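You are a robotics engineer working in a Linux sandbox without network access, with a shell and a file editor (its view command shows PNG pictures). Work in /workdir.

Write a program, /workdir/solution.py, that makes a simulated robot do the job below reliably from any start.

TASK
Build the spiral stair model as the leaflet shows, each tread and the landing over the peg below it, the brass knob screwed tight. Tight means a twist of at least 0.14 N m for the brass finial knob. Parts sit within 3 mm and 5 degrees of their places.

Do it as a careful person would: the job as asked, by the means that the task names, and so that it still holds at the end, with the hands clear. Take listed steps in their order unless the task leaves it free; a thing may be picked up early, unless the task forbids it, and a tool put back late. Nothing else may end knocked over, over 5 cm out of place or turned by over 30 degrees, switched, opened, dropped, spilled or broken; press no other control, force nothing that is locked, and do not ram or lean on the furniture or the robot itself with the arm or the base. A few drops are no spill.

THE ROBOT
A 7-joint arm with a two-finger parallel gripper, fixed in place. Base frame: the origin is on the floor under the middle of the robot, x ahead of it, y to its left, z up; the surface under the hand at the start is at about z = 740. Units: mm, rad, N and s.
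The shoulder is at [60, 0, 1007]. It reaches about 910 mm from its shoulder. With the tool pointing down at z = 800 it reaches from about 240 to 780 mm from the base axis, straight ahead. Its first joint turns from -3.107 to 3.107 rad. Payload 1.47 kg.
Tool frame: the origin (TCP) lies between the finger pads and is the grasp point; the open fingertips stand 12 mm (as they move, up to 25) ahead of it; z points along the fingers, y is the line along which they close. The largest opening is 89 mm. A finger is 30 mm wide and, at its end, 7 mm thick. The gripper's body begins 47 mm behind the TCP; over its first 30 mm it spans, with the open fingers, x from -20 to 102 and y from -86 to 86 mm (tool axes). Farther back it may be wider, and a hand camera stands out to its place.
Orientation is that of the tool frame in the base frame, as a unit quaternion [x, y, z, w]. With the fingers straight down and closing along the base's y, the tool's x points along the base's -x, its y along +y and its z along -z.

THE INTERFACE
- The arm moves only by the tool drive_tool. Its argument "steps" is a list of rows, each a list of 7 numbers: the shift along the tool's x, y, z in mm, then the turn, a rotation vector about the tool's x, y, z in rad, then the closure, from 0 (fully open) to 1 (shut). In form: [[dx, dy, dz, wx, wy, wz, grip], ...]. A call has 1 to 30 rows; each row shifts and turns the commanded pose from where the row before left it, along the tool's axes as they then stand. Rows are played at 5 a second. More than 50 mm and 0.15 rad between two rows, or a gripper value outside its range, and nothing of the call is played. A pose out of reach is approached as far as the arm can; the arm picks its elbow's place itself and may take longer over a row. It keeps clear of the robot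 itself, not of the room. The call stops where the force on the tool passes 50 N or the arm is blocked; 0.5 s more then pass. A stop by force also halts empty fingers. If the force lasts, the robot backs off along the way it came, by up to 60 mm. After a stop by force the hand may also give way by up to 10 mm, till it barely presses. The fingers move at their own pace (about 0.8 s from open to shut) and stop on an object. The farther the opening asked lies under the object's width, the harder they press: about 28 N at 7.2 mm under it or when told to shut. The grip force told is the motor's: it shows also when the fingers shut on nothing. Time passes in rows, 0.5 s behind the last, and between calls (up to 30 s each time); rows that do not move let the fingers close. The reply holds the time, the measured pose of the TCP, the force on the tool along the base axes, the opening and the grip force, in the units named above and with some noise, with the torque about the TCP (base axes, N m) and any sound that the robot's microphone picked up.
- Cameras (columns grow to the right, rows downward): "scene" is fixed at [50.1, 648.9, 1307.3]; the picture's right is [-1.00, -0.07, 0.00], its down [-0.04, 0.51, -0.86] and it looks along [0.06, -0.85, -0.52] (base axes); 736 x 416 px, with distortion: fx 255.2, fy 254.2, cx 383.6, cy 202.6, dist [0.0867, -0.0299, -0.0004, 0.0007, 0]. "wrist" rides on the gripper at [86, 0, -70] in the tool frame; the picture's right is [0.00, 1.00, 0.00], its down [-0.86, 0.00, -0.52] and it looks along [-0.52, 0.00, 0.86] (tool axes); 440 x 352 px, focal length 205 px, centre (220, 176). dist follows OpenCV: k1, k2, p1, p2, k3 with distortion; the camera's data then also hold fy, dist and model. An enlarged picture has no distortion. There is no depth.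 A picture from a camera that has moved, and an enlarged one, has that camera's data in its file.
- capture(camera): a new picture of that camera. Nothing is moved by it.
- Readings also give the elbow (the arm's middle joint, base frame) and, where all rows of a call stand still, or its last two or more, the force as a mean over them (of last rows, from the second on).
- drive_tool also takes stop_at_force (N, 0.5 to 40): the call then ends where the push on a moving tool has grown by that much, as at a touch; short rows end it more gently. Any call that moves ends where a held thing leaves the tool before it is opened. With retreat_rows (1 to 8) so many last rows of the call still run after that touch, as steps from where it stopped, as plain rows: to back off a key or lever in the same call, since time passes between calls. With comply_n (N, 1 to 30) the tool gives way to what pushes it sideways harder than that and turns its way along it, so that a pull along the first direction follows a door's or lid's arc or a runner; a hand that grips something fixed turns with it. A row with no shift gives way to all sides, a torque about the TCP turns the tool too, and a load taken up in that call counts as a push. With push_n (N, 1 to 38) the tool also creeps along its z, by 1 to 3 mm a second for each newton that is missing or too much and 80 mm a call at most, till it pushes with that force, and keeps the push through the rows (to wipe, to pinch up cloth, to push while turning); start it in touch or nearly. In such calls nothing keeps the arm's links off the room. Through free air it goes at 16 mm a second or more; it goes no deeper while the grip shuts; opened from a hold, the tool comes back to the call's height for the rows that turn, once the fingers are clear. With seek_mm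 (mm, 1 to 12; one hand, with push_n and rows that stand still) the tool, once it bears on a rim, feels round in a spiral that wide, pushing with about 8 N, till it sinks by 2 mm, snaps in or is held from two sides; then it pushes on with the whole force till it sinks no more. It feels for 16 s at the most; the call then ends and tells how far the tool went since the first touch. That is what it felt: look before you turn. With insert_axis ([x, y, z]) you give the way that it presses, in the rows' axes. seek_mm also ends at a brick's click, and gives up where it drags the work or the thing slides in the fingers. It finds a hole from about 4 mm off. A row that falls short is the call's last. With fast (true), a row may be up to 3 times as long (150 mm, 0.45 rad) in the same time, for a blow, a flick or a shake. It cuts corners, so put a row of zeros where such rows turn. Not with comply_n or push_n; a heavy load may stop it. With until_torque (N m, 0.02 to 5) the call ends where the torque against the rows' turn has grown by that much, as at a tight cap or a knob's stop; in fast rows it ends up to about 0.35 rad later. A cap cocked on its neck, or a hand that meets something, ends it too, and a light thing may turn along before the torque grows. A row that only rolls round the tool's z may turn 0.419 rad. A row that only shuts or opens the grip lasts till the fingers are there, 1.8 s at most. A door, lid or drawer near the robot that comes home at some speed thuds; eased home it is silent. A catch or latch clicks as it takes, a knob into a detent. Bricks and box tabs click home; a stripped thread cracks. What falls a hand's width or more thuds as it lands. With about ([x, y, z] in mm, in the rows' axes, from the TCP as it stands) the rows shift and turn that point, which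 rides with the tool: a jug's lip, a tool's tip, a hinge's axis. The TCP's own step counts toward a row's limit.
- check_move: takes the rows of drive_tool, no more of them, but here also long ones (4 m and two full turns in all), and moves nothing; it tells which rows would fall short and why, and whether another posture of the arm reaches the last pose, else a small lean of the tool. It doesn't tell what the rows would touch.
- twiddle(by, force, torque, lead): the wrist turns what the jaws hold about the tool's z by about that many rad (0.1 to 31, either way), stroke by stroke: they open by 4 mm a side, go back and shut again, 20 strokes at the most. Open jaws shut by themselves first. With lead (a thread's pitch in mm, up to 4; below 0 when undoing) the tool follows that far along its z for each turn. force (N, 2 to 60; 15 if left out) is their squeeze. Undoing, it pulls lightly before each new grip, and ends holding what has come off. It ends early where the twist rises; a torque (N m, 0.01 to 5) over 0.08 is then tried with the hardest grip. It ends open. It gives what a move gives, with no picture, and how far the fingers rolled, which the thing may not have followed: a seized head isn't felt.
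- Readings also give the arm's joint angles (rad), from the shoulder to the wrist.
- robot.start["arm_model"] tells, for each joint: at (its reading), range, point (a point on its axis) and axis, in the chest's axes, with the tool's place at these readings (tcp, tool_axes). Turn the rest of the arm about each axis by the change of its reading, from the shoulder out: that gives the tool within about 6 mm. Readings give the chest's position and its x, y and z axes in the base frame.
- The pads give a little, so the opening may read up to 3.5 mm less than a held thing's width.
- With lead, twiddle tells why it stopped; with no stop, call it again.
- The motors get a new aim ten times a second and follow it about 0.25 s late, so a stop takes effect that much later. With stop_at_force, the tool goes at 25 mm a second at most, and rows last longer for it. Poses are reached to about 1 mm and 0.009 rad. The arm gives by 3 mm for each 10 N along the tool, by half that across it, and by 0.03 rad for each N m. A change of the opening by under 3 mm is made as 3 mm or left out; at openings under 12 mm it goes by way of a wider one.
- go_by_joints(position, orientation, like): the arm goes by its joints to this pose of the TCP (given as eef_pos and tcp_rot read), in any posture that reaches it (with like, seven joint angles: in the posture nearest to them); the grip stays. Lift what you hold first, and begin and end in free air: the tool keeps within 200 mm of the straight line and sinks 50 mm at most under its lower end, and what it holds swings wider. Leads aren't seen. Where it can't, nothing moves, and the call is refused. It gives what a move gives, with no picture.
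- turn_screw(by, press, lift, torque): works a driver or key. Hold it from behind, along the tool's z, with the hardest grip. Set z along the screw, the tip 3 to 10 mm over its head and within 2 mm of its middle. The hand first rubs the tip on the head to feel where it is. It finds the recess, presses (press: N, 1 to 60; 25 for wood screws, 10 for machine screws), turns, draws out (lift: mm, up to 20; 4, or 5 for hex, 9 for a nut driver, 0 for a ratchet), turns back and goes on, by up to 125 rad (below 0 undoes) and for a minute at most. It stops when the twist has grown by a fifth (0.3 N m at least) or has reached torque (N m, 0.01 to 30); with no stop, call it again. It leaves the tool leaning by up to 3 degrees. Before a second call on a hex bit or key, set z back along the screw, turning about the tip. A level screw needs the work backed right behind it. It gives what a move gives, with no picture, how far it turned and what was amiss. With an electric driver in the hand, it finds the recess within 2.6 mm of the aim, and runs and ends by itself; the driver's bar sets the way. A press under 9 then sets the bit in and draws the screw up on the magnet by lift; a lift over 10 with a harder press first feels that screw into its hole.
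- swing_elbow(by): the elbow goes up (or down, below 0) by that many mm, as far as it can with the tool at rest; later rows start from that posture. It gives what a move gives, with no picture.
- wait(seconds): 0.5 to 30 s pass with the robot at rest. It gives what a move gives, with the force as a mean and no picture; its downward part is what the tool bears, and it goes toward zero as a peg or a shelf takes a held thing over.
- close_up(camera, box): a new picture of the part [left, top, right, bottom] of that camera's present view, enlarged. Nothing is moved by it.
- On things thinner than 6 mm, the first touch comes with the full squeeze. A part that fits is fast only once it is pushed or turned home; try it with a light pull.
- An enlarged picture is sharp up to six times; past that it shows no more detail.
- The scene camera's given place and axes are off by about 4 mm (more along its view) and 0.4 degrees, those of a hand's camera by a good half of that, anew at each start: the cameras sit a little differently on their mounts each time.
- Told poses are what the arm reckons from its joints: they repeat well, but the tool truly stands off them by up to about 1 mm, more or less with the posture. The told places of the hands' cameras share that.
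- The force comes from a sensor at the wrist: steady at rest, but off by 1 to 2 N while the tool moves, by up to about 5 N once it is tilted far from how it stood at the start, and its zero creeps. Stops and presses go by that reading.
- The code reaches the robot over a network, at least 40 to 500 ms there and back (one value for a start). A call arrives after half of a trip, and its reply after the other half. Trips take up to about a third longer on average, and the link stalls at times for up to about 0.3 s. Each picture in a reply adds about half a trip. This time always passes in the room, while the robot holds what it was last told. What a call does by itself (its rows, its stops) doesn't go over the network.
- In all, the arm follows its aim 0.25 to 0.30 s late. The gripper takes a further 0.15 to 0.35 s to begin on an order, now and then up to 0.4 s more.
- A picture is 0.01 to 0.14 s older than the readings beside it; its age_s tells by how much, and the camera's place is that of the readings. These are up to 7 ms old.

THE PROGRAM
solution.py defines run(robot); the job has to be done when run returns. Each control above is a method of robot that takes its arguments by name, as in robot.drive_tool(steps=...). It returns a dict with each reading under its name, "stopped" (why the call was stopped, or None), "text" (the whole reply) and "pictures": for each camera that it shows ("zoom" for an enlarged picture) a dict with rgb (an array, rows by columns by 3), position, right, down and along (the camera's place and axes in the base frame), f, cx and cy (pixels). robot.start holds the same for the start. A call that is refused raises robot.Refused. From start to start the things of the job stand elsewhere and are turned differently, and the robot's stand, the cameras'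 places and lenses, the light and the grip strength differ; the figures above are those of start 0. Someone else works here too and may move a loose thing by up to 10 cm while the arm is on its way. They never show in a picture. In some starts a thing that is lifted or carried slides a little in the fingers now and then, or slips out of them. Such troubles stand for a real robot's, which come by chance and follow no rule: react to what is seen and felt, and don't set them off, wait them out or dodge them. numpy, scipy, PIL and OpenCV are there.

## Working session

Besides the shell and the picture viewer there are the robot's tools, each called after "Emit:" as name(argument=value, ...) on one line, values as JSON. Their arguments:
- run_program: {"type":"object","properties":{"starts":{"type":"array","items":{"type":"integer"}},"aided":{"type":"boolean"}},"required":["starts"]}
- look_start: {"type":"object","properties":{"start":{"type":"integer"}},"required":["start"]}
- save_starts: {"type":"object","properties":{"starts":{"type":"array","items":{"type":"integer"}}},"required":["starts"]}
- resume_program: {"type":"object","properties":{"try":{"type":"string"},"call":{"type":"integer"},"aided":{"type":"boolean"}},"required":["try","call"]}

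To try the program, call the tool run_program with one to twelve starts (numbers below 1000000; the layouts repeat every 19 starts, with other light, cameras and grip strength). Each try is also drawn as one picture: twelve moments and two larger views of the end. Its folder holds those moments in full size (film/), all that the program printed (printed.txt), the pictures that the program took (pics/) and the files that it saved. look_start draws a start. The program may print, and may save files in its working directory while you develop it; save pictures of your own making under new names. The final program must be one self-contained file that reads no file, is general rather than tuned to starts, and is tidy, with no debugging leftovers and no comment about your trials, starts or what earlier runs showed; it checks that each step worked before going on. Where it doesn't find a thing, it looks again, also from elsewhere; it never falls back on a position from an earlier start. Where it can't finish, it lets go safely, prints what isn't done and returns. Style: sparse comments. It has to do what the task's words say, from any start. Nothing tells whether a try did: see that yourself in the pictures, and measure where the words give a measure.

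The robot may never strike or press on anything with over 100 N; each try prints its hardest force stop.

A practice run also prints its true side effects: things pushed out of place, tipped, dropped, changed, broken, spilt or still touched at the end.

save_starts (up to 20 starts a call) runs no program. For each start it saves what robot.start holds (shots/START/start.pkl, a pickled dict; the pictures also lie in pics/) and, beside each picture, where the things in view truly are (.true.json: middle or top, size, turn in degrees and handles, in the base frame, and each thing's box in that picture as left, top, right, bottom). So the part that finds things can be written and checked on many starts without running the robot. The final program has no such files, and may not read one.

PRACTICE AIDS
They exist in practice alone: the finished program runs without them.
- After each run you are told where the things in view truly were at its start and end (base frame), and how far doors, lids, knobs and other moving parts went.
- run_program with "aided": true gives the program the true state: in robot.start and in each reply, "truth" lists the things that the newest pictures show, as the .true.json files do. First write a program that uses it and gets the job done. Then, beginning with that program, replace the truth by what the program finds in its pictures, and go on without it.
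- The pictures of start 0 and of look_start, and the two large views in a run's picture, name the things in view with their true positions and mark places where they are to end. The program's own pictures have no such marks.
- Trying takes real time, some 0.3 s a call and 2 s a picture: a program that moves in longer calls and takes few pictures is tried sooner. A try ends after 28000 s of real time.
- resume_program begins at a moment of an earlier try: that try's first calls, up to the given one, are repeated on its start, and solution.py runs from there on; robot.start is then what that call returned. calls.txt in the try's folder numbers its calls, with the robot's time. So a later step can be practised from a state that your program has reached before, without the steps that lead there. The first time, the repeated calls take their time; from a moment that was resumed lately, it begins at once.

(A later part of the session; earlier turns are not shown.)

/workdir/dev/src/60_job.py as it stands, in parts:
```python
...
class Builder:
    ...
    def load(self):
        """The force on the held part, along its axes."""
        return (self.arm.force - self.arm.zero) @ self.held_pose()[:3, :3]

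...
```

```bash
cd /workdir; cat dev/src/30_vision.py; cat dev/inj.py dev/log.py dev/tr.sh dev/res.sh dev/build.sh
```

```text
# ---- Seeing


def table_tint(pic):
    """Red against blue of the table top, from a picture that is mostly of it."""
    L = np.log(pic['rgb'][:200].astype(np.float32) + 6)
    tint = L[..., 0] - L[..., 2]
    return float(np.median(tint[tint < np.percentile(tint, 15) + 0.12]))


def true_tool(told, mount):
    outward = unit((told[:3, 3] - SHOULDER) * [1, 1, 0])
    tilt = mount[6] * outward + mount[7] * np.array([-outward[1], outward[0], 0])
    return frame(told[:3, 3], Rotation.from_rotvec(tilt).as_matrix() @ told[:3, :3])


class View:
    """A picture with its camera. The mount error is a twist of the camera and two tilts of the wrist."""

    def __init__(self, pic, mount, tint):
        self.f, self.centre = pic['f'], np.array([pic['cx'], pic['cy']]) - 0.5
        self.told = frame(pic['position'], np.stack([pic['right'], pic['down'], pic['along']], 1)) @ inv(CAMERA)
        self.set_mount(mount)
        rgb = pic['rgb'].astype(np.float32)
        self.shape = rgb.shape[:2]
        self.free = np.ones(self.shape, np.uint8)
        L = np.log(cv2.GaussianBlur(rgb, (0, 0), 0.7) + 6)
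        table = np.abs(L[..., 0] - L[..., 2] - tint) < 0.12
        ref = np.median(L[table], 0) if table.mean() > 0.02 else 4.6 + np.array([tint / 2, 0, -tint / 2])
        L -= ref.astype(np.float32)
        self.tones = np.dstack([L[..., 0] - L[..., 2], L[..., 0] - L[..., 1], L[..., 1]])
        self.level = level = cv2.GaussianBlur(rgb, (0, 0), 0.5) / np.exp(ref).astype(np.float32)
        self.red, self.green = level[..., 0], level[..., 1]
        self.gold = level[..., 0] + level[..., 1] - 2 * level[..., 2]
        self.yellow = 2 * (L[..., 1] - L[..., 2])

    def set_mount(self, mount):
        self.tool = true_tool(self.told, mount)
        self.pose = self.tool @ CAMERA @ twist(mount[:6])
        self.eye = self.pose[:3, 3]

    def project(self, P):
        c = (P - self.eye) @ self.pose[:3, :3]
        return self.centre + self.f * c[..., :2] / np.maximum(c[..., 2:], 5.0)

    def on_plane(self, uv, z):
        ray = self.pose[:3, :3] @ [*(np.asarray(uv) - self.centre) / self.f, 1]
        return self.eye + ray * (z - self.eye[2]) / min(ray[2], -1e-3)

    def inside(self, uv, border=2):
        return (uv > border).all(-1) & (uv < np.array(self.shape[::-1]) - 1 - border).all(-1)

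    def sample(self, image, uv):
        uv = np.clip(uv, -9, 9999).astype(np.float32)
        return cv2.remap(image, uv[..., 0], uv[..., 1], cv2.INTER_LINEAR, borderMode=cv2.BORDER_REPLICATE)

    def without(self, bodies):
        """A copy in which the pictures of some convex bodies are not searched."""
        view = copy.copy(self)
        view.free = self.free.copy()
        for P in bodies:
            if ((P - self.eye) @ self.pose[:3, 2]).min() > 5:
                cv2.fillConvexPoly(view.free, cv2.convexHull(np.round(self.project(P)).astype(np.int32)), 0)
        return view

    def sees(self, P):
        uv = self.project(P)
        flat_uv = uv.reshape(-1, 2).round().astype(int).clip(0, np.array(self.shape[::-1]) - 1)
        return self.inside(uv) & (self.free[flat_uv[:, 1], flat_uv[:, 0]] > 0).reshape(uv.shape[:-1])

    def colours(self, P):
        """Masks of the colour classes at a grid of points."""
        warm, reddish, light = np.moveaxis(self.sample(self.tones, self.project(P)), -1, 0)
        seen = self.sees(P)
        brassy = reddish < 0.37 * warm
        masks = dict(table=(np.abs(warm) < 0.2) & (light > -0.7), wood=(warm > 0.75) & ~brassy & (light > -0.45),
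                     white=(warm > 0.25) & (warm < 0.7) & (light > 0.2), brass=(warm > 0.6) & brassy,
                     black=(warm < 0.62) & (light < np.where(warm > 0.22, -0.15, -0.65)))
        return {'seen': seen, **{name: mask & seen for name, mask in masks.items()}}


def match_edges(view, T, edges, image, reach):
    """Looks across each edge, up to reach mm, for where the image falls the most or, if in colour, changes the most."""
    P, along, dark = apply(T, edges[:, :3]), edges[:, 3:6] @ T[:3, :3].T, edges[:, 6:] @ T[:3, :3].T
    uv = view.project(P)
    t = unit(view.project(P + 0.2 * along) - uv)
    n = np.stack([t[:, 1], -t[:, 0]], 1)
    n *= np.sign(dot(n, view.project(P + 0.2 * dark) - uv))[:, None]
    scale = view.f / np.median(np.linalg.norm(P - view.eye, axis=1))
    width = max(reach * scale, 1.5)
    s = np.arange(-np.ceil(width) - 2, np.ceil(width) + 2.1, 0.5)
    line = uv[:, None] + s[None, :, None] * n[:, None]
    profile = sum(view.sample(image, line + k * t[:, None]) for k in (-1, 0, 1)) / 3
    fall = profile[:, :-4] + profile[:, 1:-3] - profile[:, 3:-1] - profile[:, 4:]
    if image.ndim == 3:
        fall = np.sqrt((fall ** 2).mean(-1))
    s = s[2:-2]
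    peak = (fall[:, 1:-1] >= fall[:, :-2]) & (fall[:, 1:-1] > fall[:, 2:])
    merit = np.where(peak, np.minimum(fall[:, 1:-1], 0.8) * np.exp(-0.5 * (s[1:-1] / width) ** 2), 0)
    k, i = merit.argmax(1) + 1, np.arange(len(P))
    a, b, c = fall[i, k - 1], fall[i, k], fall[i, k + 1]
    offset = s[k] + 0.25 * np.clip((a - c) / np.minimum(a - 2 * b + c, -1e-6), -1, 1)
    found = uv + offset[:, None] * n
    seen = view.sees(P)
    weight = np.clip((b - 0.1) / 0.2, 0, 1) * (merit.max(1) > 0) * seen * view.inside(found)
    return dict(view=view, points=edges[:, :3], normal=n, found=found, weight=weight, seen=seen,
                spread=np.full(len(P), max(width / 3, 0.5)), scale=scale)


def misses(T, match):
    return dot(match['view'].project(apply(T, match['points'])) - match['found'], match['normal'])


def solve(errors, matches, x, prior, rounds=3):
    """Robust Gauss-Newton on errors(x), with x drawn to zero by its prior spread."""
    weight, spread = (np.concatenate([m[key] for m in matches]) for key in ('weight', 'spread'))
    for _ in range(rounds):
        r = errors(x)
        J = np.stack([(errors(x + 1e-4 * e) - r) / 1e-4 for e in np.eye(len(x))], 1)
        w = 0.3 * weight / (spread ** 2 + r ** 2)
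        x = x - np.linalg.solve(J.T @ (J * w[:, None]) + np.diag(prior ** -2.0), J.T @ (w * r) + x / prior ** 2)
    return x


def agreement(errors, matches):
    """Share of the edge samples in view that lie on an edge of the picture."""
    weight, seen = (np.concatenate([m[key] for m in matches]) for key in ('weight', 'seen'))
    near = np.abs(errors) < np.concatenate([np.full(len(m['seen']), 0.6 + 0.25 * m['scale']) for m in matches])
    return float((np.minimum(2 * weight, 1) * near).sum() / max(seen.sum(), 0.6 * len(seen)))


LYING = np.array([8, 8, 1e-3, 1e-5, 1e-5, 0.2])
HELD = np.array([2, 1, 2, 0.02, 0.06, 0.02])
PIVOTED = np.array([1e-3, 1e-3, 1e-3, 1e-5, 0.1, 1e-5])
TUMBLED = np.array([3, 3, 3, 0.15, 0.15, 0.15])
ON_POST = np.array([1, 1, 5, 0.1, 0.1, 0.15])
SLIPS = [(x, 0, z, 0, pitch, 0) for pitch in (0, -0.15, 0.15, -0.3) for z in (0, 4) for x in (0, -5, 5, -10, 10)]


def fit_pose(views, kind, T, prior, reaches=(5, 3, 1.5, 0.8, 0.5), about=None):
    """Moves a part's model from pose T onto its edges in the pictures, which may be a little off against each other."""
    pivot = frame(kind.middle if about is None else about)
    prior = np.array([*prior, 0.2, *[0.5] * 2 * len(views) * (len(views) > 1)])

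    def pose(x):
        return T @ pivot @ twist(x[:6]) @ inv(pivot)

    def errors(x):
        now, offsets = pose(x), np.append(x[7:], [0, 0]).reshape(-1, 2)
        return np.concatenate([misses(now, m) + m['scale'] * m['normal'] @ offsets[views.index(m['view'])] for m in matches]) + x[6]

    x = np.zeros(len(prior))
    for reach in reaches:
        matches = [match_edges(view, pose(x), edges, image, reach) for view in views for edges, image in kind.edges(view, pose(x))]
        x = solve(errors, matches, x, prior, 2)
    return pose(x), agreement(errors(x), matches)


class Grid:
    """A map of the table at 2 mm a cell; rows run along x."""
    CELL = 2.0

    def __init__(self, x, y):
        self.corner = np.array([x[0], y[0]], float)
        self.xy = np.stack(np.meshgrid(np.arange(*x, self.CELL), np.arange(*y, self.CELL), indexing='ij'), -1)

    def at(self, z):
        return np.dstack([self.xy, np.full(self.xy.shape[:2], z)])

    def place(self, row, column):
        return self.corner + self.CELL * np.array([row, column])

    def cells(self, xy):
        index = np.round((np.asarray(xy)[..., :2] - self.corner) / self.CELL).astype(int)
        return tuple(np.moveaxis(index.clip(0, np.array(self.xy.shape[:2]) - 1), -1, 0))


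def disc(diameter):
    n = int(diameter / Grid.CELL) | 1
    return cv2.getStructuringElement(cv2.MORPH_ELLIPSE, (n, n))


def correlate(image, kernel):
    return cv2.filter2D(image.astype(np.float32), -1, kernel.astype(np.float32) / kernel.sum(), borderType=cv2.BORDER_CONSTANT)


def stencil(kind, yaw, size=33):
    xy = apply(turn('z', yaw), at_height(kind.outline, 0) - kind.middle)[:, 1::-1] / Grid.CELL + size
    return cv2.fillPoly(np.zeros((2 * size + 1,) * 2, np.uint8), [np.round(xy * 16).astype(np.int32)], 1, shift=4)


def blobs(mask, least_area):
    n, labels, stats, centres = cv2.connectedComponentsWithStats(mask.astype(np.uint8))
    return [(labels == i, stats[i], centres[i]) for i in range(1, n) if stats[i, 4] * Grid.CELL ** 2 >= least_area]


def stands_alone(blob, colours, least=0.4):
    """Whether table top shows round a blob."""
    blob = blob.astype(np.uint8)
    around = (cv2.dilate(blob, disc(56)) > cv2.dilate(blob, disc(16))) & colours['seen']
    return (colours['table'] & around).sum() >= least * max(around.sum(), 1)


def guess_slabs(view, grid, kind):
    colours = view.colours(grid.at(TABLE + kind.height))
    area = cv2.contourArea(kind.outline.astype(np.float32))
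    mask = cv2.morphologyEx(colours[kind.colour].astype(np.uint8), cv2.MORPH_CLOSE, disc(10))
    yaws = np.radians(np.arange(0, 180 if kind is TREAD else 360, 7.5))
    stencils = [stencil(kind, yaw) for yaw in yaws]
    for blob, (left, top, w, h, size), _ in blobs(mask, 0.3 * area):
        if size * Grid.CELL ** 2 > 6 * area or not stands_alone(blob, colours, 0.25):
            continue
        top, left = max(top - 12, 0), max(left - 12, 0)
        window = np.s_[top:top + h + 24, left:left + w + 24]
        evidence = np.where(colours['seen'][window], 1.5 * mask[window] - 0.5, 0.5)
        scores = np.stack([correlate(evidence, s) for s in stencils])
        while scores.max() > 0.62:
            k, row, column = np.unravel_index(scores.argmax(), scores.shape)
            middle = flat(*grid.place(top + row, left + column), TABLE, yaws[k])
            yield [middle @ turn('z', flip) @ frame(-kind.middle * [1, 1, 0]) for flip in ((0, np.pi) if kind is TREAD else (0,))]
            taken = np.zeros(evidence.shape, np.uint8)
            taken[row, column] = 1
            evidence[cv2.dilate(taken, stencils[k][::-1, ::-1]) > 0] = -0.5
            scores = np.stack([correlate(evidence, s) for s in stencils])


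def guess_rounds(view, grid, kind):
    colours = view.colours(grid.at(TABLE + kind.height / 2))
    mask = cv2.morphologyEx(colours[kind.colour].astype(np.uint8), cv2.MORPH_CLOSE, disc(6))
    for blob, stats, centre in blobs(cv2.morphologyEx(mask, cv2.MORPH_OPEN, disc(12)), 170):
        if stats[4] * Grid.CELL ** 2 < 2000 and stands_alone(blob, colours):
            yield [flat(*grid.place(*centre[::-1]), TABLE, 0)]


def find_parts(view, grid):
    found = []
    for kind in (TREAD, LANDING, SLEEVE, KNOB):
        for guesses in (guess_rounds if kind.round else guess_slabs)(view, grid, kind):
            pose, quality = max((fit_pose([view], kind, T, LYING) for T in guesses), key=lambda fit: fit[1])
            if quality > (0.4 if kind.round else 0.55):
                found.append((Part(kind, frame(pose[:3, 3]) if kind.round else pose), quality))
    return found


def find_patches(view, grid, kind):
    """Places and areas of the patches that have the colour of a kind of part."""
    mask = view.colours(grid.at(TABLE + 12))[kind.colour].astype(np.uint8)
    return [(np.append(grid.place(*centre[::-1]), TABLE + 12), stats[4])
            for _, stats, centre in blobs(cv2.morphologyEx(mask, cv2.MORPH_OPEN, disc(10)), 130)]


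def colour_evidence(views, kind, P, obstacles):
    """How much the views speak for a part's being at each of the points."""
    colours = [view.colours(P) for view in views]
    others = [name for name in ('wood', 'white', 'brass') if name != kind.colour]
    evidence = np.mean([1.5 * c[kind.colour] - 0.5 * c['black'] - c['table'] - sum(0.7 * c[name] for name in others) for c in colours], 0)
    blocked = (P[..., 2] < TABLE - 1) | (cKDTree(obstacles[:, :3]).query(P, distance_upper_bound=3)[0] < 3)
    return evidence - 1.5 * blocked


def silhouette_poses(views, kind, place, obstacles):
    """Distinct poses near a place in which a part would cover the most of its colour in all views."""
    cell, reach, count, chance = 2.5, kind.half[0] + 55, 1500, np.random.default_rng(0)
    corner = np.maximum(place - reach, (-np.inf, -np.inf, TABLE - 3 * cell))
    shape = (place + reach - corner) // cell
    P = corner + cell * np.moveaxis(np.indices(shape.astype(int)), 0, -1)
    evidence = colour_evidence(views, kind, P.reshape(-1, *P.shape[2:]), obstacles).reshape(P.shape[:3])
    evidence = gaussian_filter(evidence - 0.005 * np.maximum(P[..., 2] - place[2] + 20, 0), 0.7)
    body = 0.9 * (kind.points - kind.middle)[::len(kind.points) // 70]

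    def score(p, R):
        index = np.round((p[:, None] + body @ R.inv().as_matrix() - corner) / cell).clip(0, shape - 1).astype(int)
        return evidence[tuple(np.moveaxis(index, -1, 0))].mean(1) - 0.02 * np.maximum(np.linalg.norm((p - place)[:, :2], axis=1) - 45, 0)

    p = P.reshape(-1, 3)[chance.choice(np.argsort(gaussian_filter(evidence, 2), None)[-3000:], count)]
    R = Rotation.from_quat(chance.normal(size=(count, 4)))
    best = score(p, R)
    for step in np.geomspace(8, 0.7, 90):
        moved = p + chance.normal(0, step / 2, (count, 3))
        turned = Rotation.from_rotvec(chance.normal(0, step / 50, (count, 3))) * R
        scores = score(moved, turned)
        better = scores[:, None] > best[:, None]
        p, R, best = np.where(better, moved, p), Rotation.from_quat(np.where(better, turned.as_quat(), R.as_quat())), np.maximum(scores, best)
    poses, axes = [], [2] if kind.round else [0, 2]
    for k in np.argsort(-best)[:np.sum(best > max(best.max() - 0.4, 0.15))]:
        T = frame(p[k], R[k].as_matrix()) @ frame(-kind.middle)
        if len(poses) < 24 and all(np.linalg.norm(apply(other, kind.middle) - p[k]) > 15 or np.linalg.norm((other - T)[:3, axes]) > 0.5 for other in poses):
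            poses.append(T)
    return poses


def find_anyhow(views, kind, place, obstacles):
    """Pose of a part that lies near a place in any attitude, or None."""
    def merit(fit):
        pose, quality = fit
        seen = sum(view.sees(apply(pose, edges[:, :3])).sum() for view in views for edges, _ in kind.edges(view, pose))
        return seen * (quality - 0.4) * (apply(pose, kind.points)[:, 2].min() > TABLE - 4.5)
< truncated lines 300-316 >
....pose, prior, (3, 2, 1, 0.6), about)
        if quality > best_quality + 0.08:
            best, best_quality = pose, quality
        if best_quality > (0.72 if kind.round else 0.85):
            break
    pose, quality = fit_pose([view], kind, best, prior, (0.8, 0.5, 0.4), about)
    return inv(view.tool) @ pose, quality


def fit_on_post(views, kind, T):
    return fit_pose(views, kind, T, ON_POST, about=(0, 0, kind.height / 2))


def find_on_post(views, kind, seat, top):
    """Pose of a part that hangs anywhere on the post above its seat, or None."""
    yaws = [0] if kind.round else np.radians(np.arange(0, 360, 6))
    guesses = [seat @ flat(0, 0, height, yaw) for height in np.arange(0, top, 5) for yaw in yaws]
    P = np.array([apply(T, kind.middle + 0.85 * (kind.points - kind.middle)) for T in guesses])
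    cover = np.mean([view.colours(P)[kind.colour] for view in views], (0, 2))
    fits = [fit_on_post(views, kind, guesses[i]) for i in np.argsort(-cover)[:20] if cover[i] > 0.3]
    pose, quality = max((fit for fit in fits if fit[0][2, 3] > seat[2, 3] - 6), key=lambda fit: fit[1], default=(None, 0))
    return pose if quality > 0.5 else None


def is_seated(kind, pose, seat):
    error = inv(seat) @ pose
    height = error[2, 3] - 1 if kind.round else apply(error, (*SOCKET, 0))[2]
    return np.hypot(*error[:2, 3]) < 3.5 and abs(height) < 3.5 and (kind.round or abs(yaw_of(error)) < np.radians(3))


def support(view, part):
    return fit_pose([view], part.kind, part.pose, LYING / 5, (1.5, 0.8))[1]


def is_gone(view, part):
    colours = view.colours((part.middle + 0.7 * (part.points - part.middle))[None])
    return colours['table'].sum() > max(0.6 * colours['seen'].sum(), 0.25 * len(part.points))


def find_base(views, grid):
    """Rough pose of the base: on its top, at the post, with x along the white mark."""
    colours = [view.colours(grid.at(TABLE + BASE_HEIGHT)) for view in views]
    seen = np.maximum(sum(c['seen'].astype(float) for c in colours), 1)
    dark, table = (sum(c[name].astype(float) for c in colours) / seen for name in ('black', 'table'))
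    inner = np.pad(disc(2 * BASE_RADIUS), 12)
    outer = disc(2 * BASE_RADIUS + 48) - inner
    score = correlate(dark, inner) * np.minimum(correlate(table, outer), 0.5)
    if score.max() < 0.25:
        return None
    centre = grid.place(*np.unravel_index(score.argmax(), score.shape))
    inside = np.array([(x, y, 0) for x in range(20, 72, 4) for y in range(-12, 13, 4)], float)

    def brightness(yaw):
        P = apply(flat(*centre, TABLE + BASE_HEIGHT, yaw), inside)[None]
        return sum((np.clip(view.sample(view.green, view.project(P)), 0, 1.2) * view.sees(P)).sum() for view in views) / \
            max(sum(view.sees(P).sum() for view in views), 1)

    return flat(*centre, TABLE + BASE_HEIGHT, max(np.radians(np.arange(0, 360, 2)), key=brightness))


def find_open_table(views, grid):
    """The cells of the table top, with the small things on it and the unseen part of its near edge filled in."""
    covered = ~np.any([view.colours(grid.at(TABLE))['table'] for view in views], 0)
    _, labels = cv2.connectedComponents(cv2.morphologyEx(covered.astype(np.uint8), cv2.MORPH_OPEN, disc(50)))
    border = np.concatenate([labels[0], labels[-1], labels[:, 0], labels[:, -1]])
    mask, rows = ~np.isin(labels, border[border > 0]), np.arange(len(labels))[:, None]
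    return mask | (rows >= mask.any(1).argmax()) & (rows < mask.argmax(0)) & (np.abs(grid.xy[..., 1]) < 400)


def base_edges(view, T):
    eye = apply(inv(T), view.eye)
    rim = circle_edges((0, 0), BASE_RADIUS, 0, False, 120)
    far_rim = rim[rim[:, 6:] @ eye > -BASE_RADIUS + 10]
    tangents = np.arctan2(eye[1], eye[0]) + np.arccos(POST_RADIUS / max(np.hypot(*eye[:2]), 5)) * np.array([1, -1])
    post = np.array([[POST_RADIUS * np.cos(a), POST_RADIUS * np.sin(a), z, 0, 0, 1, np.cos(a), np.sin(a), 0]
                     for a in tangents for z in np.arange(POST_HEIGHT - 110, POST_HEIGHT - 14, 2.0)])
    tip = outline_edges(view, T, POST_TIP, True)
    tip = tip[tip[:, 2] > POST_HEIGHT - 6]
    return [(polygon_edges(MARK, 0), view.red), (far_rim, view.green), (np.vstack([post, tip]), view.yellow)]


def fit_base(views, base, mount_spread, reaches):
    """Pose of the base and error of the camera's mount, from pictures taken all round the post."""
    def pose(x):
        return shifted(base, x[8:11]) @ turn('z', x[11])

    def errors(x):
        for view in views:
            view.set_mount(x[:8])
        now = pose(x)
        return np.concatenate([misses(now, m) + x[12 + m['set']] for m in matches])

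    x = np.zeros(15)
    prior = np.array([*mount_spread, 10, 10, 0.15, 0.1, 0.3, 0.3, 1.0])
    for reach in reaches:
        matches = [dict(match_edges(view, pose(x), edges, image, reach), set=k)
                   for view in views for k, (edges, image) in enumerate(base_edges(view, pose(x)))]
        for m in matches:
            m['spread'] = np.maximum(m['spread'], 0.3 * m['scale'])
        x = solve(errors, matches, x, prior)
    return pose(x), x[:8], agreement(errors(x), matches)


# dev only: lets go of carried parts at chance moments
N_DROPS, SPAN = 5, (0.55, 1.0)
_inj = dict(rng=None, ks=None, armed=False)
_ctp = Builder.carry_to_post
def _carry(self, k):
    if _inj['rng'] is None:
        _inj['rng'] = np.random.default_rng(int(abs(self.scene.base[0, 3]) * 1000))
        _inj['ks'] = set(_inj['rng'].choice(12, N_DROPS, replace=False)) | {_inj['rng'].integers(12, 15)}
    _inj['armed'] = k in _inj['ks'] and not globals().get('NO_DROPS'); _inj['ks'].discard(k)
    return _ctp(self, k)
Builder.carry_to_post = _carry
_go = Builder.go
def _go2(self, q):
    if _inj['armed'] and self.arm.held:
        _inj['armed'] = False; arm = self.arm
        way = [arm.q] + self.space().route(arm.q, q)
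        s = np.cumsum([0] + [np.linalg.norm(LEVERS * (a - b)) for a, b in zip(way, way[1:])]); u = _inj['rng'].uniform(*SPAN) * s[-1]
        for p, t in zip(way[1:], s[1:]):
            if t < u: arm.swing(p)
        arm.swing(np.array([np.interp(u, s, c) for c in np.array(way).T]))
        arm.grip(arm.held.width + 14); arm.rest(); arm.grip(0)
        print('DROP', arm.held.kind.name, apply(arm.pose, arm.held.middle).round(), 'post', self.scene.base[:3, 3].round())
        _notes.append('DROP'); self.check_hold()
    return _go(self, q)
Builder.go = _go2


import pickle, functools, copy, glob, os
np.set_printoptions(precision=2, suppress=True, linewidth=170)
def _fmt(v):
    if isinstance(v, Part): return f'{v.kind.name}{v.middle[:2].round()}/{np.degrees(yaw_of(v.pose)):.0f}' + ('' if v.upright else f'/t{np.degrees(tilt_of(v.pose)):.0f}') + '?' * (not v.sure)
    if isinstance(v, Kind): return v.name
    if isinstance(v, tuple): return '(' + ','.join(map(_fmt, v)) + ')'
    if isinstance(v, list): return f'[{len(v)}]'
    if isinstance(v, Fit): return ''
    if isinstance(v, np.ndarray) and v.shape == (4, 4): return f'T{v[:3,3].round(1)}'
    if isinstance(v, np.ndarray): return str(v.round(0)) if len(v) < 4 else ''
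    if isinstance(v, (float, np.floating)): return f'{v:.2f}'
    return str(v)[:60]
_depth = [0]; _now = [0, 0]; _out = dict(log=[], states=[], truth=[], seen=[]); _notes = []
def _trace(cls, name):
    f = getattr(cls, name)
    @functools.wraps(f)
    def g(self, *a, **k):
        print('  ' * _depth[0] + f'> {name} {" ".join(map(_fmt, a))} @{_now[1]} {_now[0]:.0f}s')
        _depth[0] += 1
        try:
            r = f(self, *a, **k)
        except Exception as e:
            print('  ' * _depth[0] + f'! {name}: {e!r}'); raise
        finally:
            _depth[0] -= 1
        if r is not None and r is not True: print('  ' * _depth[0] + f'< {name} {_fmt(r)}')
        return r
    setattr(cls, name, g)
def _spy(robot):
    for name in ('capture', 'close_up', 'drive_tool', 'go_by_joints', 'wait', 'twiddle', 'check_move', 'swing_elbow'):
        def w(f, name):
            def g(**k):
                r = f(**k); _now[1] += 1; _now[0] = r.get('time_s', _now[0])
                if (r.get('stopped') and 'as much as was asked' not in r['stopped']) or name == 'twiddle':
                    print('  ' * _depth[0] + f'# {name} @{_now[1]}: {(r["stopped"] or "")[:90]} F={r.get("wrist_force")} w={r.get("width")} z={r["eef_pos"][2]}', r.get('fingers rolled', ''))
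                for key in r:
                    if 'sound' in key or 'hear' in key: print('  ' * _depth[0] + f'# SOUND @{_now[1]} {r[key]}')
                return r
            return g
        setattr(robot, name, w(getattr(robot, name), name))
_last = [None]
_vi = View.__init__
def _vinit(self, pic, mount, tint):
    _last[0] = {k: v for k, v in pic.items() if k != 'truth'}; _vi(self, pic, mount, tint); _pics[:] = _pics[-3:] + _last
View.__init__ = _vinit
_mh = Builder.measure_hold
def _measure_hold(self, *args):
    a = self.arm.held
    try:
        return _mh(self, *args)
    finally:
        b = self.arm.held or a; D = inv(a.pose) @ b.pose
        _out['log'].append(dict(k=self.scene.built, kind=a.kind.name, before=a.pose, after=b.pose, pic=_last[0], width=self.arm.width))
        if np.linalg.norm(D[:3, 3]) > 1.5: print('  ' * _depth[0] + f'hold change {D[:3,3]} rot {np.degrees(rotvec(D))} w={self.arm.width}')
Builder.measure_hold = _measure_hold
_in = Builder.confirm
def _inspect(self, k):
    try: return _in(self, k)
    finally: _out['seen'].append(dict(k=k, pic=_last[0], width=self.arm.width))
Builder.confirm = _inspect
_fa = find_anyhow; _pics = []
def find_anyhow(views, kind, place, obstacles):
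    T = _fa(views, kind, place, obstacles)
    _out.setdefault('exams', []).append(dict(call=_now[1], kind=kind.name, place=place, pose=T, pics=_pics[-len(views):], free=[v.free for v in views], obstacles=obstacles))
    near = ''
    if 'truth' in _b[0].robot.start:
        t = _b[0].robot.capture(camera='wrist')['truth']; t = t['things'] if isinstance(t, dict) else t
        near = [(x['centre'], x.get('tilt', 0)) for x in t if kind.name in x['name'] and np.linalg.norm(x['centre'][:2] - place[:2]) < 70]
    print('  ' * _depth[0] + f'found n{len(views)}', None if T is None else (apply(T, kind.middle + [0, 0, 3.5 * (kind is TREAD)]).round(1), round(np.degrees(tilt_of(T)))), 'true', near)
    return T
_fp = find_on_post
def find_on_post(views, kind, seat, top):
    T = _fp(views, kind, seat, top)
    _out.setdefault('posts', []).append(dict(call=_now[1], kind=kind.name, seat=seat, top=top, pose=T, pics=_pics[-len(views):]))
    print('  ' * _depth[0] + f'on post n{len(views)}', None if T is None else ((inv(seat) @ T)[:3, 3], np.degrees(rotvec(inv(seat) @ T))))
    return T
def _truth(b):
    if 'truth' not in b.robot.start or b.scene.base is None: return None
    t = b.robot.capture(camera='scene')['truth']
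    t = t['things'] if isinstance(t, dict) else t
    _out['truth'].append((b.scene.built, t)); return t
def _errors(b, t):
    rows = []
    for k, kind in enumerate(ORDER):
        c = apply(b.scene.seat(k) @ turn('z', SET_BACK[k]), kind.middle + [0, 0, 3.5 * (kind is TREAD)])
        near = [x for x in t if kind.name in x['name'] and abs(x['centre'][2] - c[2]) < 7 and np.linalg.norm(x['centre'][:2] - c[:2]) < 70]
        if near:
            x = near[0]; rows.append((k, np.linalg.norm(x['centre'] - c), 0 if kind.round else np.degrees(wrap(np.radians(x['yaw']) - yaw_of(b.scene.seat(k)) - SET_BACK[k]))))
    return rows
_st = Builder.step
def _step(self, *a):
    _truth(self)
    arm = {k: v for k, v in vars(self.arm).items() if k in ('aim', 'zero', 'opening')}
    pk = lambda p: p and (p.kind.name, p.pose, p.sure)
    _out['states'].append(copy.deepcopy(dict(call=_now[1], time=_now[0], arm=arm, held=pk(self.arm.held), loose=[pk(p) for p in self.scene.loose], pic=self.robot.start['pictures']['wrist']['f'],
        scene={k: v for k, v in vars(self.scene).items() if k in ('base', 'built')}, own={k: (v and vars(v)) if k == 'fit' else v for k, v in vars(self).items() if k not in ('robot', 'arm', 'scene')})))
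    print(f'step @{_now[1]} built {self.scene.built} loose {len(self.scene.loose)}')
    try:
        return _st(self, *a)
    except Exception as e:
        _notes.append(f'k{self.scene.built}@{_now[1]} {e}'[:70]); raise
Builder.step = _step
for _n in ('survey', 'calibrate', 'pick', 'park', 'drag', 'fit_on', 'withdraw', 'tighten', 'finish', 'regrip', 'review', 'examine'):
    if hasattr(Builder, _n): _trace(Builder, _n)
_bi = Builder.__init__; _b = [None]
def _init(self, robot):
    path = globals().get('RESUME')
    if path:
        d = pickle.load(open(f'/workdir/runs/{path}/out.pkl', 'rb'))
        robot.start['pictures'] = d['start']
    _bi(self, robot); _b[0] = self; _out['start'] = {k: {a: b for a, b in v.items() if a != 'truth'} for k, v in robot.start['pictures'].items()}
    if path:
        s = min(d['states'], key=lambda s: abs(s['time'] - robot.start['time_s'])); _now[:] = s['time'], s['call']
        up = lambda p: p and Part({k.name: k for k in ORDER}[p[0]], *p[1:])
        vars(self).update(s['own']); vars(self.scene).update(s['scene']); vars(self.arm).update(s['arm'])
        if self.fit: f = Fit(0); vars(f).update(self.fit); self.fit = f
        self.scene.loose, self.arm.held = [up(p) for p in s['loose']], up(s['held'])
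        self.scene.set_open_table(d['margin'] > 0)
        print('resumed at', s['call'], s['time'], robot.start['time_s'])
Builder.__init__ = _init
_run = run
def run(robot):
    _spy(robot)
    import builtins
    out = open('trace.txt', 'w', buffering=1); shown = builtins.print
    globals()['print'] = lambda *a, **k: shown(*a, file=out)
    try:
        _run(robot)
    finally:
        b = _b[0]; t = _truth(b)
        _out.update(base=b.scene.base, mount=b.mount, tint=b.tint, margin=b.scene.margin)
        pickle.dump(_out, open('out.pkl', 'wb'))
        shown('built', b.scene.built, '; '.join(_notes)[:600])
        if t:
            rows = _errors(b, t)
            shown(len(rows), 'yaw', ' '.join(f'{r[2]:.1f}' for r in rows[:13]), 'maxpos', round(max([0] + [r[1] for r in rows]), 1))
# usage: tr.sh run from to  : short trace between two call numbers
awk -v a=${2:-0} -v b=${3:-99999} '{ if (match($0,/@[0-9]+/)) c=substr($0,RSTART+1,RLENGTH-1)+0; if (c>=a && c<=b) print }' runs/$1/trace.txt | grep -v -E '^ +(probe|pressed|walls|shoulder|rubbed|load|peg|back|seat|seen|knob|pull|! (fit_on|pick|park|examine|survey)) ?' | grep -v -E '^(step|Setback: the .* slipped|DROPX)' | sed -e 's/the commanded pose is now the measured one//' -e 's/ [0-9]*s$//' | cut -c1-150
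# usage: res.sh RUN [extra files] : builds a resuming dev program
r=$1; shift; printf "\nRESUME='$r'\nNO_DROPS=True\n" > /tmp/resume.py; bash dev/build.sh dev/log.py /tmp/resume.py "$@"
#!/bin/bash
# usage: build.sh [extra dev file ...]
cd /workdir; cat dev/src/*.py "$@" > solution.py; python -m py_compile solution.py && wc -l solution.py
```

```bash
cd /workdir; grep DROP runs/047_start53/trace.txt; cat runs/047_start53/printed.txt | tail -20; bash dev/tr.sh 047_start53 0 520 | head -120
```

```text
DROP tread [ 577.  189. 1020.] post [606. 149. 754.]
DROP tread [ 550.  154. 1062.] post [606. 149. 754.]
DROP tread [ 603.  221. 1019.] post [606. 149. 754.]
DROP tread [ 519.  155. 1062.] post [606. 149. 754.]
DROP tread [ 499.  243. 1000.] post [606. 149. 754.]
built 11 DROP; k0@107 the tread slipped out of the fingers; k0@202 the tread slipped out of the fingers; DROP; k1@228 the tread slipped out of the fingers; k1@269 the tread slipped out of the fingers; k1@287 the arm found no free way; k1@293 the arm found no free way; DROP; k3@416 the tread slipped out of the fingers; DROP; k6@613 the tread slipped out of the fingers; DROP; k7@752 the tread slipped out of the fingers; k8@1000 the fingers did not close on the tread; k11@1304 no tread is in sight; k11@1397 no tread is in sight; k11@1483 no tread is in sight; k11@1567 no tread is in sight; k11@1672 no tre
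11 yaw -1.8 -1.8 -2.8 -2.8 -3.8 -1.8 -0.8 -0.8 -0.8 -0.8 -1.8 maxpos 2.6
> survey 0 @0
  > calibrate  @8
< survey [4]
> pick tread[716. 269.]/-25 (T[16.   0.  27.3],44,) @29
> park  @36
< park tread[410. 356.]/-24
> pick landing[883.  -4.]/34 (T[29.9 13.  29.2],70,) @43
> park  @51
< park landing[602. -52.]/34
> pick tread[699. 464.]/69 (T[ 2.2  0.  30.3],44,) @58
> park  @65
< park tread[386. 260.]/69?
> examine tread [386. 260. 748.] @72
  found n4 (array([386.2, 260. , 750.7]), 0) true [([385.0, 260.0, 751.0], 0)]
> pick knob[777. 473.]/0 (T[-11.9  -4.3  31.3],42,) @82
> park  @89
< park knob[482. 476.]/0
> pick tread[503.  74.]/115 (T[68.9  0.  29.2],44,) @96
> fit_on 0 @101
  hold change [-1.45 -0.19 -0.37] rot [0.35 0.31 0.18] w=28.1
  # SOUND @105 thud
DROP tread [ 577.  189. 1020.] post [606. 149. 754.]
> examine tread [244. 213. 752.] @109
  found n4 None true []
> survey 1 @119
< survey [4]
> examine tread [513. 510. 748.] @127
  found n4 (array([509. , 510. , 752.6]), 130) true [([508.0, 510.0, 753.0], 130)]
> pick tread[511. 512.]/126/t130 (T[-13.5 -26.7   7.5],22.00,) @138
> park  @145
< park tread[314. 476.]/-144/t90?
> examine tread [314. 476. 787.] @154
  found n4 (array([311. , 474.9, 786.7]), 90) true [([310.0, 474.0, 787.0], 90)]
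> pick tread[314. 477.]/-45/t90 (T[28.2  0.  26.4],44,) @164
> park  @171
< park tread[314. 572.]/170
> pick tread[517. 268.]/176 (T[68.9  0.  29.2],44,) @180
> fit_on 0 @187
  # drive_tool @202: stopped in row 1: the held thing left the tool;  F=[-0.2, 0.3, 0.2] w=0.0 z=1010.8 
> review 0 @203
  on post n4 (array([ 0.02,  0.26, -0.05]), array([-0.34,  0.13, -1.34]))
> pick tread[765. 170.]/-144 (T[68.6  0.  28.5],35,) @216
> fit_on 1 @222
  hold change [-1.1  -0.86 -1.52] rot [-0.09 -0.04  0.69] w=28.1
  # SOUND @226 thud
DROP tread [ 550.  154. 1062.] post [606. 149. 754.]
> examine tread [238. -29. 752.] @230
  found n4 None true []
> survey 1 @240
< survey [4]
> pick tread[777. 458.]/-127 (T[69.7 -0.  31.4],44,) @248
> park  @254
< park tread[314. 452.]/-128
> pick tread[410. 121.]/65 (T[68.9  0.  29.2],44,) @261
> fit_on 1 @267
> examine tread [392. 153. 752.] @271
  # go_by_joints @272: the held thing left the tool;  F=[-0.4, 0.3, 0.3] w=0.0 z=828.7 
  found n3 (array([395.9, 144. , 748.3]), 161) true [([395.0, 144.0, 748.0], 161)]
> pick tread[395. 144.]/87/t161 (T[ 14.8  -0.  -19.2],44,) @280
Setback: the arm found no free way.
> pick tread[395. 144.]/87/t161 (T[ 31.7  -0.  -16.3],44,) @288
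> park  @293
Setback: the arm found no free way.
> park  @294
< park tread[ 362. -148.]/-93/t90?
> examine tread [ 362. -148.  787.] @304
  found n4 (array([ 362.1, -152.2,  786.9]), 90) true [([361.0, -152.0, 787.0], 90)]
> pick tread[ 362. -149.]/51/t90 (T[18.2  0.  26.1],44,) @314
> park  @320
< park tread[ 314. -244.]/-92
> pick tread[387. 260.]/69 (T[68.9  0.  29.2],44,) @328
> fit_on 1 @334
  hold change [-1.21 -0.71 -0.58] rot [0.11 0.05 0.58] w=28.1
> pick tread[722. -37.]/64 (T[68.9  0.  29.2],44,) @366
> fit_on 2 @373
  hold change [-1.87 -0.23 -1.1 ] rot [0.06 0.1  0.19] w=28.1
> pick tread[547. 383.]/133 (T[68.9  0.  29.2],44,) @405
> fit_on 3 @411
  # SOUND @414 thud, thud
DROP tread [ 603.  221. 1019.] post [606. 149. 754.]
> survey 1 @418
< survey [4]
> examine tread [511. 475. 752.] @426
  found n4 (array([508.1, 474.4, 753.1]), 90) true [([507.0, 474.0, 754.0], 90)]
> pick tread[511. 473.]/61/t90 (T[ 46.2 -28.3   7.5],31.00,) @438
> park  @444
< park tread[434. 212.]/152/t90?
> examine tread [434. 212. 787.] @452
  found n4 (array([431.9, 215.6, 786.5]), 90) true [([431.0, 215.0, 787.0], 90)]
> pick tread[435. 214.]/130/t90 (T[24.6  0.  26.4],44,) @464
> park  @471
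< park tread[338. 260.]/152
> pick tread[464. -83.]/-62 (T[68.9  0.  29.2],44,) @479
> fit_on 3 @485
> pick tread[410. 356.]/-24 (T[68.9  0.  29.2],44,) @520
```

```bash
cd /workdir; cat > /tmp/tt.py <<'E'
import pickle,sys,numpy as np
d=pickle.load(open(f'runs/{sys.argv[1]}/out.pkl','rb'))
prev={}
for (b,t),s in zip(d['truth'],d['states'][1:]+[dict(call='end')]):
    now={x['name']:(np.round(x['centre']).astype(int).tolist(),round(x.get('yaw',0)),round(x.get('tilt',0))) for x in t if 'centre' in x}
    ch={n:v for n,v in now.items() if n not in prev or np.linalg.norm(np.array(v[0])-prev[n][0])>4}
    gone=[n for n in prev if n not in now]
    print(s['call'],b,' '.join(f"{n.replace('wooden ','')}{v[0]}/{v[1]}/t{v[2]}" for n,v in ch.items()), 'GONE' if gone else '', gone or '')
    prev=now
E
python /tmp/tt.py 047_start53 | cut -c1-400 | head -60
```

```text
43 0 stair tread[675, -229, 751]/75/t0 stair landing[882, -3, 747]/34/t0 newel sleeve[655, 378, 754]/155/t0 brass finial knob[776, 474, 750]/-93/t0  
58 0 stair landing[602, -52, 747]/34/t0  
72 0   
96 0 brass finial knob[481, 476, 750]/-94/t0  
108 0 leaflet[946, 291, 873]/-96/t0  
154 0  GONE ['leaflet']
180 0   
203 0 leaflet[946, 291, 873]/-96/t0  
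216 1   
229 1  GONE ['leaflet']
261 1   
270 1  GONE ['brass finial knob']
288 1 brass finial knob[481, 476, 750]/-94/t0  
294 1   
304 1  GONE ['brass finial knob']
328 1 brass finial knob[481, 476, 750]/-94/t0  
366 2 leaflet[946, 291, 873]/-96/t0  
405 3  GONE ['newel sleeve']
417 3 newel sleeve[655, 378, 754]/155/t0  
452 3  GONE ['leaflet']
479 3  GONE ['newel sleeve', 'brass finial knob']
520 4 brass finial knob[480, 477, 750]/-95/t0 leaflet[946, 291, 873]/-96/t0  
561 5   
601 6 newel sleeve[655, 378, 754]/155/t0  
614 6  GONE ['leaflet']
741 7 stair tread[572, 151, 854]/177/t3 leaflet[946, 291, 873]/-96/t0 GONE ['newel sleeve']
753 7 newel sleeve[655, 378, 754]/155/t0 GONE ['leaflet']
865 7  GONE ['brass finial knob']
992 8 brass finial knob[480, 477, 750]/-95/t0 leaflet[946, 291, 873]/-96/t0 GONE ['newel sleeve']
1001 8 newel sleeve[655, 378, 754]/155/t0 GONE ['leaflet']
1153 9   
1188 10 leaflet[946, 291, 873]/-96/t0  
1223 11   
1305 11  GONE ['leaflet']
1398 11   
1484 11 leaflet[946, 291, 873]/-96/t0  
1568 11  GONE ['leaflet']
1673 11   
1765 11   
1869 11   
1961 11   
2068 11   
2155 11 leaflet[946, 291, 873]/-96/t0  
2239 11  GONE ['leaflet']
end 11 leaflet[946, 291, 873]/-96/t0  
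```

```bash
cd /workdir; cat > dev/tt.py <<'E'
import pickle,sys,numpy as np
d=pickle.load(open(f'runs/{sys.argv[1]}/out.pkl','rb'))
seen=[]
for (b,t),s in zip(d['truth'],d['states']+[dict(call='end')]):
    now=[(x['name'].split()[-1],np.round(x['centre']).astype(int),round(x.get('yaw',0)),round(x.get('tilt',0))) for x in t if 'centre' in x and 'leaflet' not in x['name']]
    new=[v for v in now if not any(v[0]==o[0] and np.linalg.norm(v[1]-o[1])<4 for o in seen)]
    if new and seen: print(s['call'],b,' '.join(f"{v[0]}{v[1].tolist()}/{v[2]}/t{v[3]}" for v in new))
    seen+=new
E
python dev/tt.py 047_start53 | cut -c1-300 | head -60; ls runs/047_start53
```

```text
43 0 landing[602, -52, 747]/34/t0
58 0 tread[385, 260, 751]/69/t0
72 0 knob[481, 476, 750]/-94/t0
96 0 tread[508, 510, 753]/126/t130
108 0 tread[310, 474, 787]/84/t90
154 0 tread[313, 573, 751]/170/t0
180 0 tread[632, 169, 765]/35/t0
216 1 tread[776, 459, 751]/-127/t0
229 1 tread[313, 452, 751]/-127/t0
261 1 tread[395, 144, 748]/87/t161
288 1 tread[375, 145, 805]/87/t161
294 1 tread[361, -152, 787]/130/t90
304 1 tread[315, -244, 751]/-91/t0
328 2 tread[622, 178, 780]/59/t0
366 3 tread[609, 183, 795]/83/t1
405 3 tread[507, 474, 754]/62/t90
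417 3 tread[431, 215, 787]/-105/t90
452 3 tread[337, 261, 751]/153/t0
479 4 tread[595, 182, 809]/107/t2
520 5 tread[584, 175, 824]/130/t3
561 6 tread[575, 164, 839]/154/t3
601 6 tread[-65, -405, 11]/124/t0
614 7 tread[572, 151, 854]/177/t3
741 7 tread[468, 189, 751]/-50/t0
753 7 tread[386, 117, 751]/-50/t0
865 8 tread[574, 138, 869]/-158/t3
992 8 tread[395, 462, 751]/99/t0
1001 9 tread[582, 126, 884]/-135/t3
1153 10 tread[593, 119, 899]/-111/t3
1188 11 tread[607, 117, 915]/-86/t3
calls.txt
film
film.png
out.pkl
pics
printed.txt
solution.py
trace.txt
```

```bash
cd /workdir; grep DROP runs/047_start56/trace.txt; python dev/tt.py 047_start56 | cut -c1-200 | head -70; cat runs/047_start56/printed.txt | tail -3
```

```text
DROP tread [ 626.   79. 1021.] post [605.  51. 754.]
DROP tread [ 585.   76. 1022.] post [605.  51. 754.]
DROP tread [ 482.   79. 1007.] post [605.  51. 754.]
DROP tread [463. -45. 994.] post [605.  51. 754.]
DROP tread [ 587.   -2. 1035.] post [605.  51. 754.]
46 0 tread[654, -390, 751]/-126/t0 landing[727, -126, 747]/-132/t0
59 0 tread[568, 500, 751]/-98/t0
72 1 tread[632, 69, 765]/35/t0
115 2 tread[622, 79, 780]/60/t3
158 2 tread[691, -60, 748]/14/t161
172 2 tread[407, -26, 787]/18/t90
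202 2 tread[362, -148, 751]/149/t0
226 3 tread[609, 83, 794]/83/t3
266 4 tread[596, 82, 809]/106/t2
303 4 tread[339, 209, 751]/-92/t0 tread[67, 196, 54]/11/t161
316 5 tread[584, 75, 824]/131/t3
442 6 tread[575, 65, 839]/154/t3
491 6 knob[603, 307, 750]/-79/t0
622 6 tread[407, 372, 751]/-65/t0
728 7 tread[572, 51, 854]/177/t3
867 7 tread[434, -328, 748]/-36/t161
879 7 tread[335, -338, 787]/14/t90
1018 7 tread[435, -292, 751]/145/t0
1182 8 tread[574, 38, 869]/-158/t3
1332 9 tread[581, 27, 884]/-136/t3
1370 9 tread[552, -220, 751]/-26/t0
1383 10 tread[593, 19, 900]/-111/t3
1531 11 tread[608, 17, 915]/-86/t3
built 11 DROP; k2@171 the tread slipped out of the fingers; DROP; k4@315 the tread slipped out of the fingers; k6@490 the tread slipped out of the fingers; DROP; k6@727 the tread slipped out of the fingers; DROP; k7@878 the tread slipped out of the fingers; DROP; k9@1382 the tread slipped out of the fingers; k11@1646 no tread is in sight; k11@1750 no tread is in sight; k11@1846 no tread is in sight; k11@1936 no tread is in sight; k11@2035 no tread is in sight; k11@2123 no tread is in sight; k11@2218 no tread is in sight; k11@2320 no tread is in sight; k11@2409 no tread is in sight; k11@2505 no tread is
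11 yaw -1.0 -1.0 -2.0 -2.0 -2.0 -2.0 -1.0 -1.0 -0.0 -1.0 -2.0 maxpos 1.7
```

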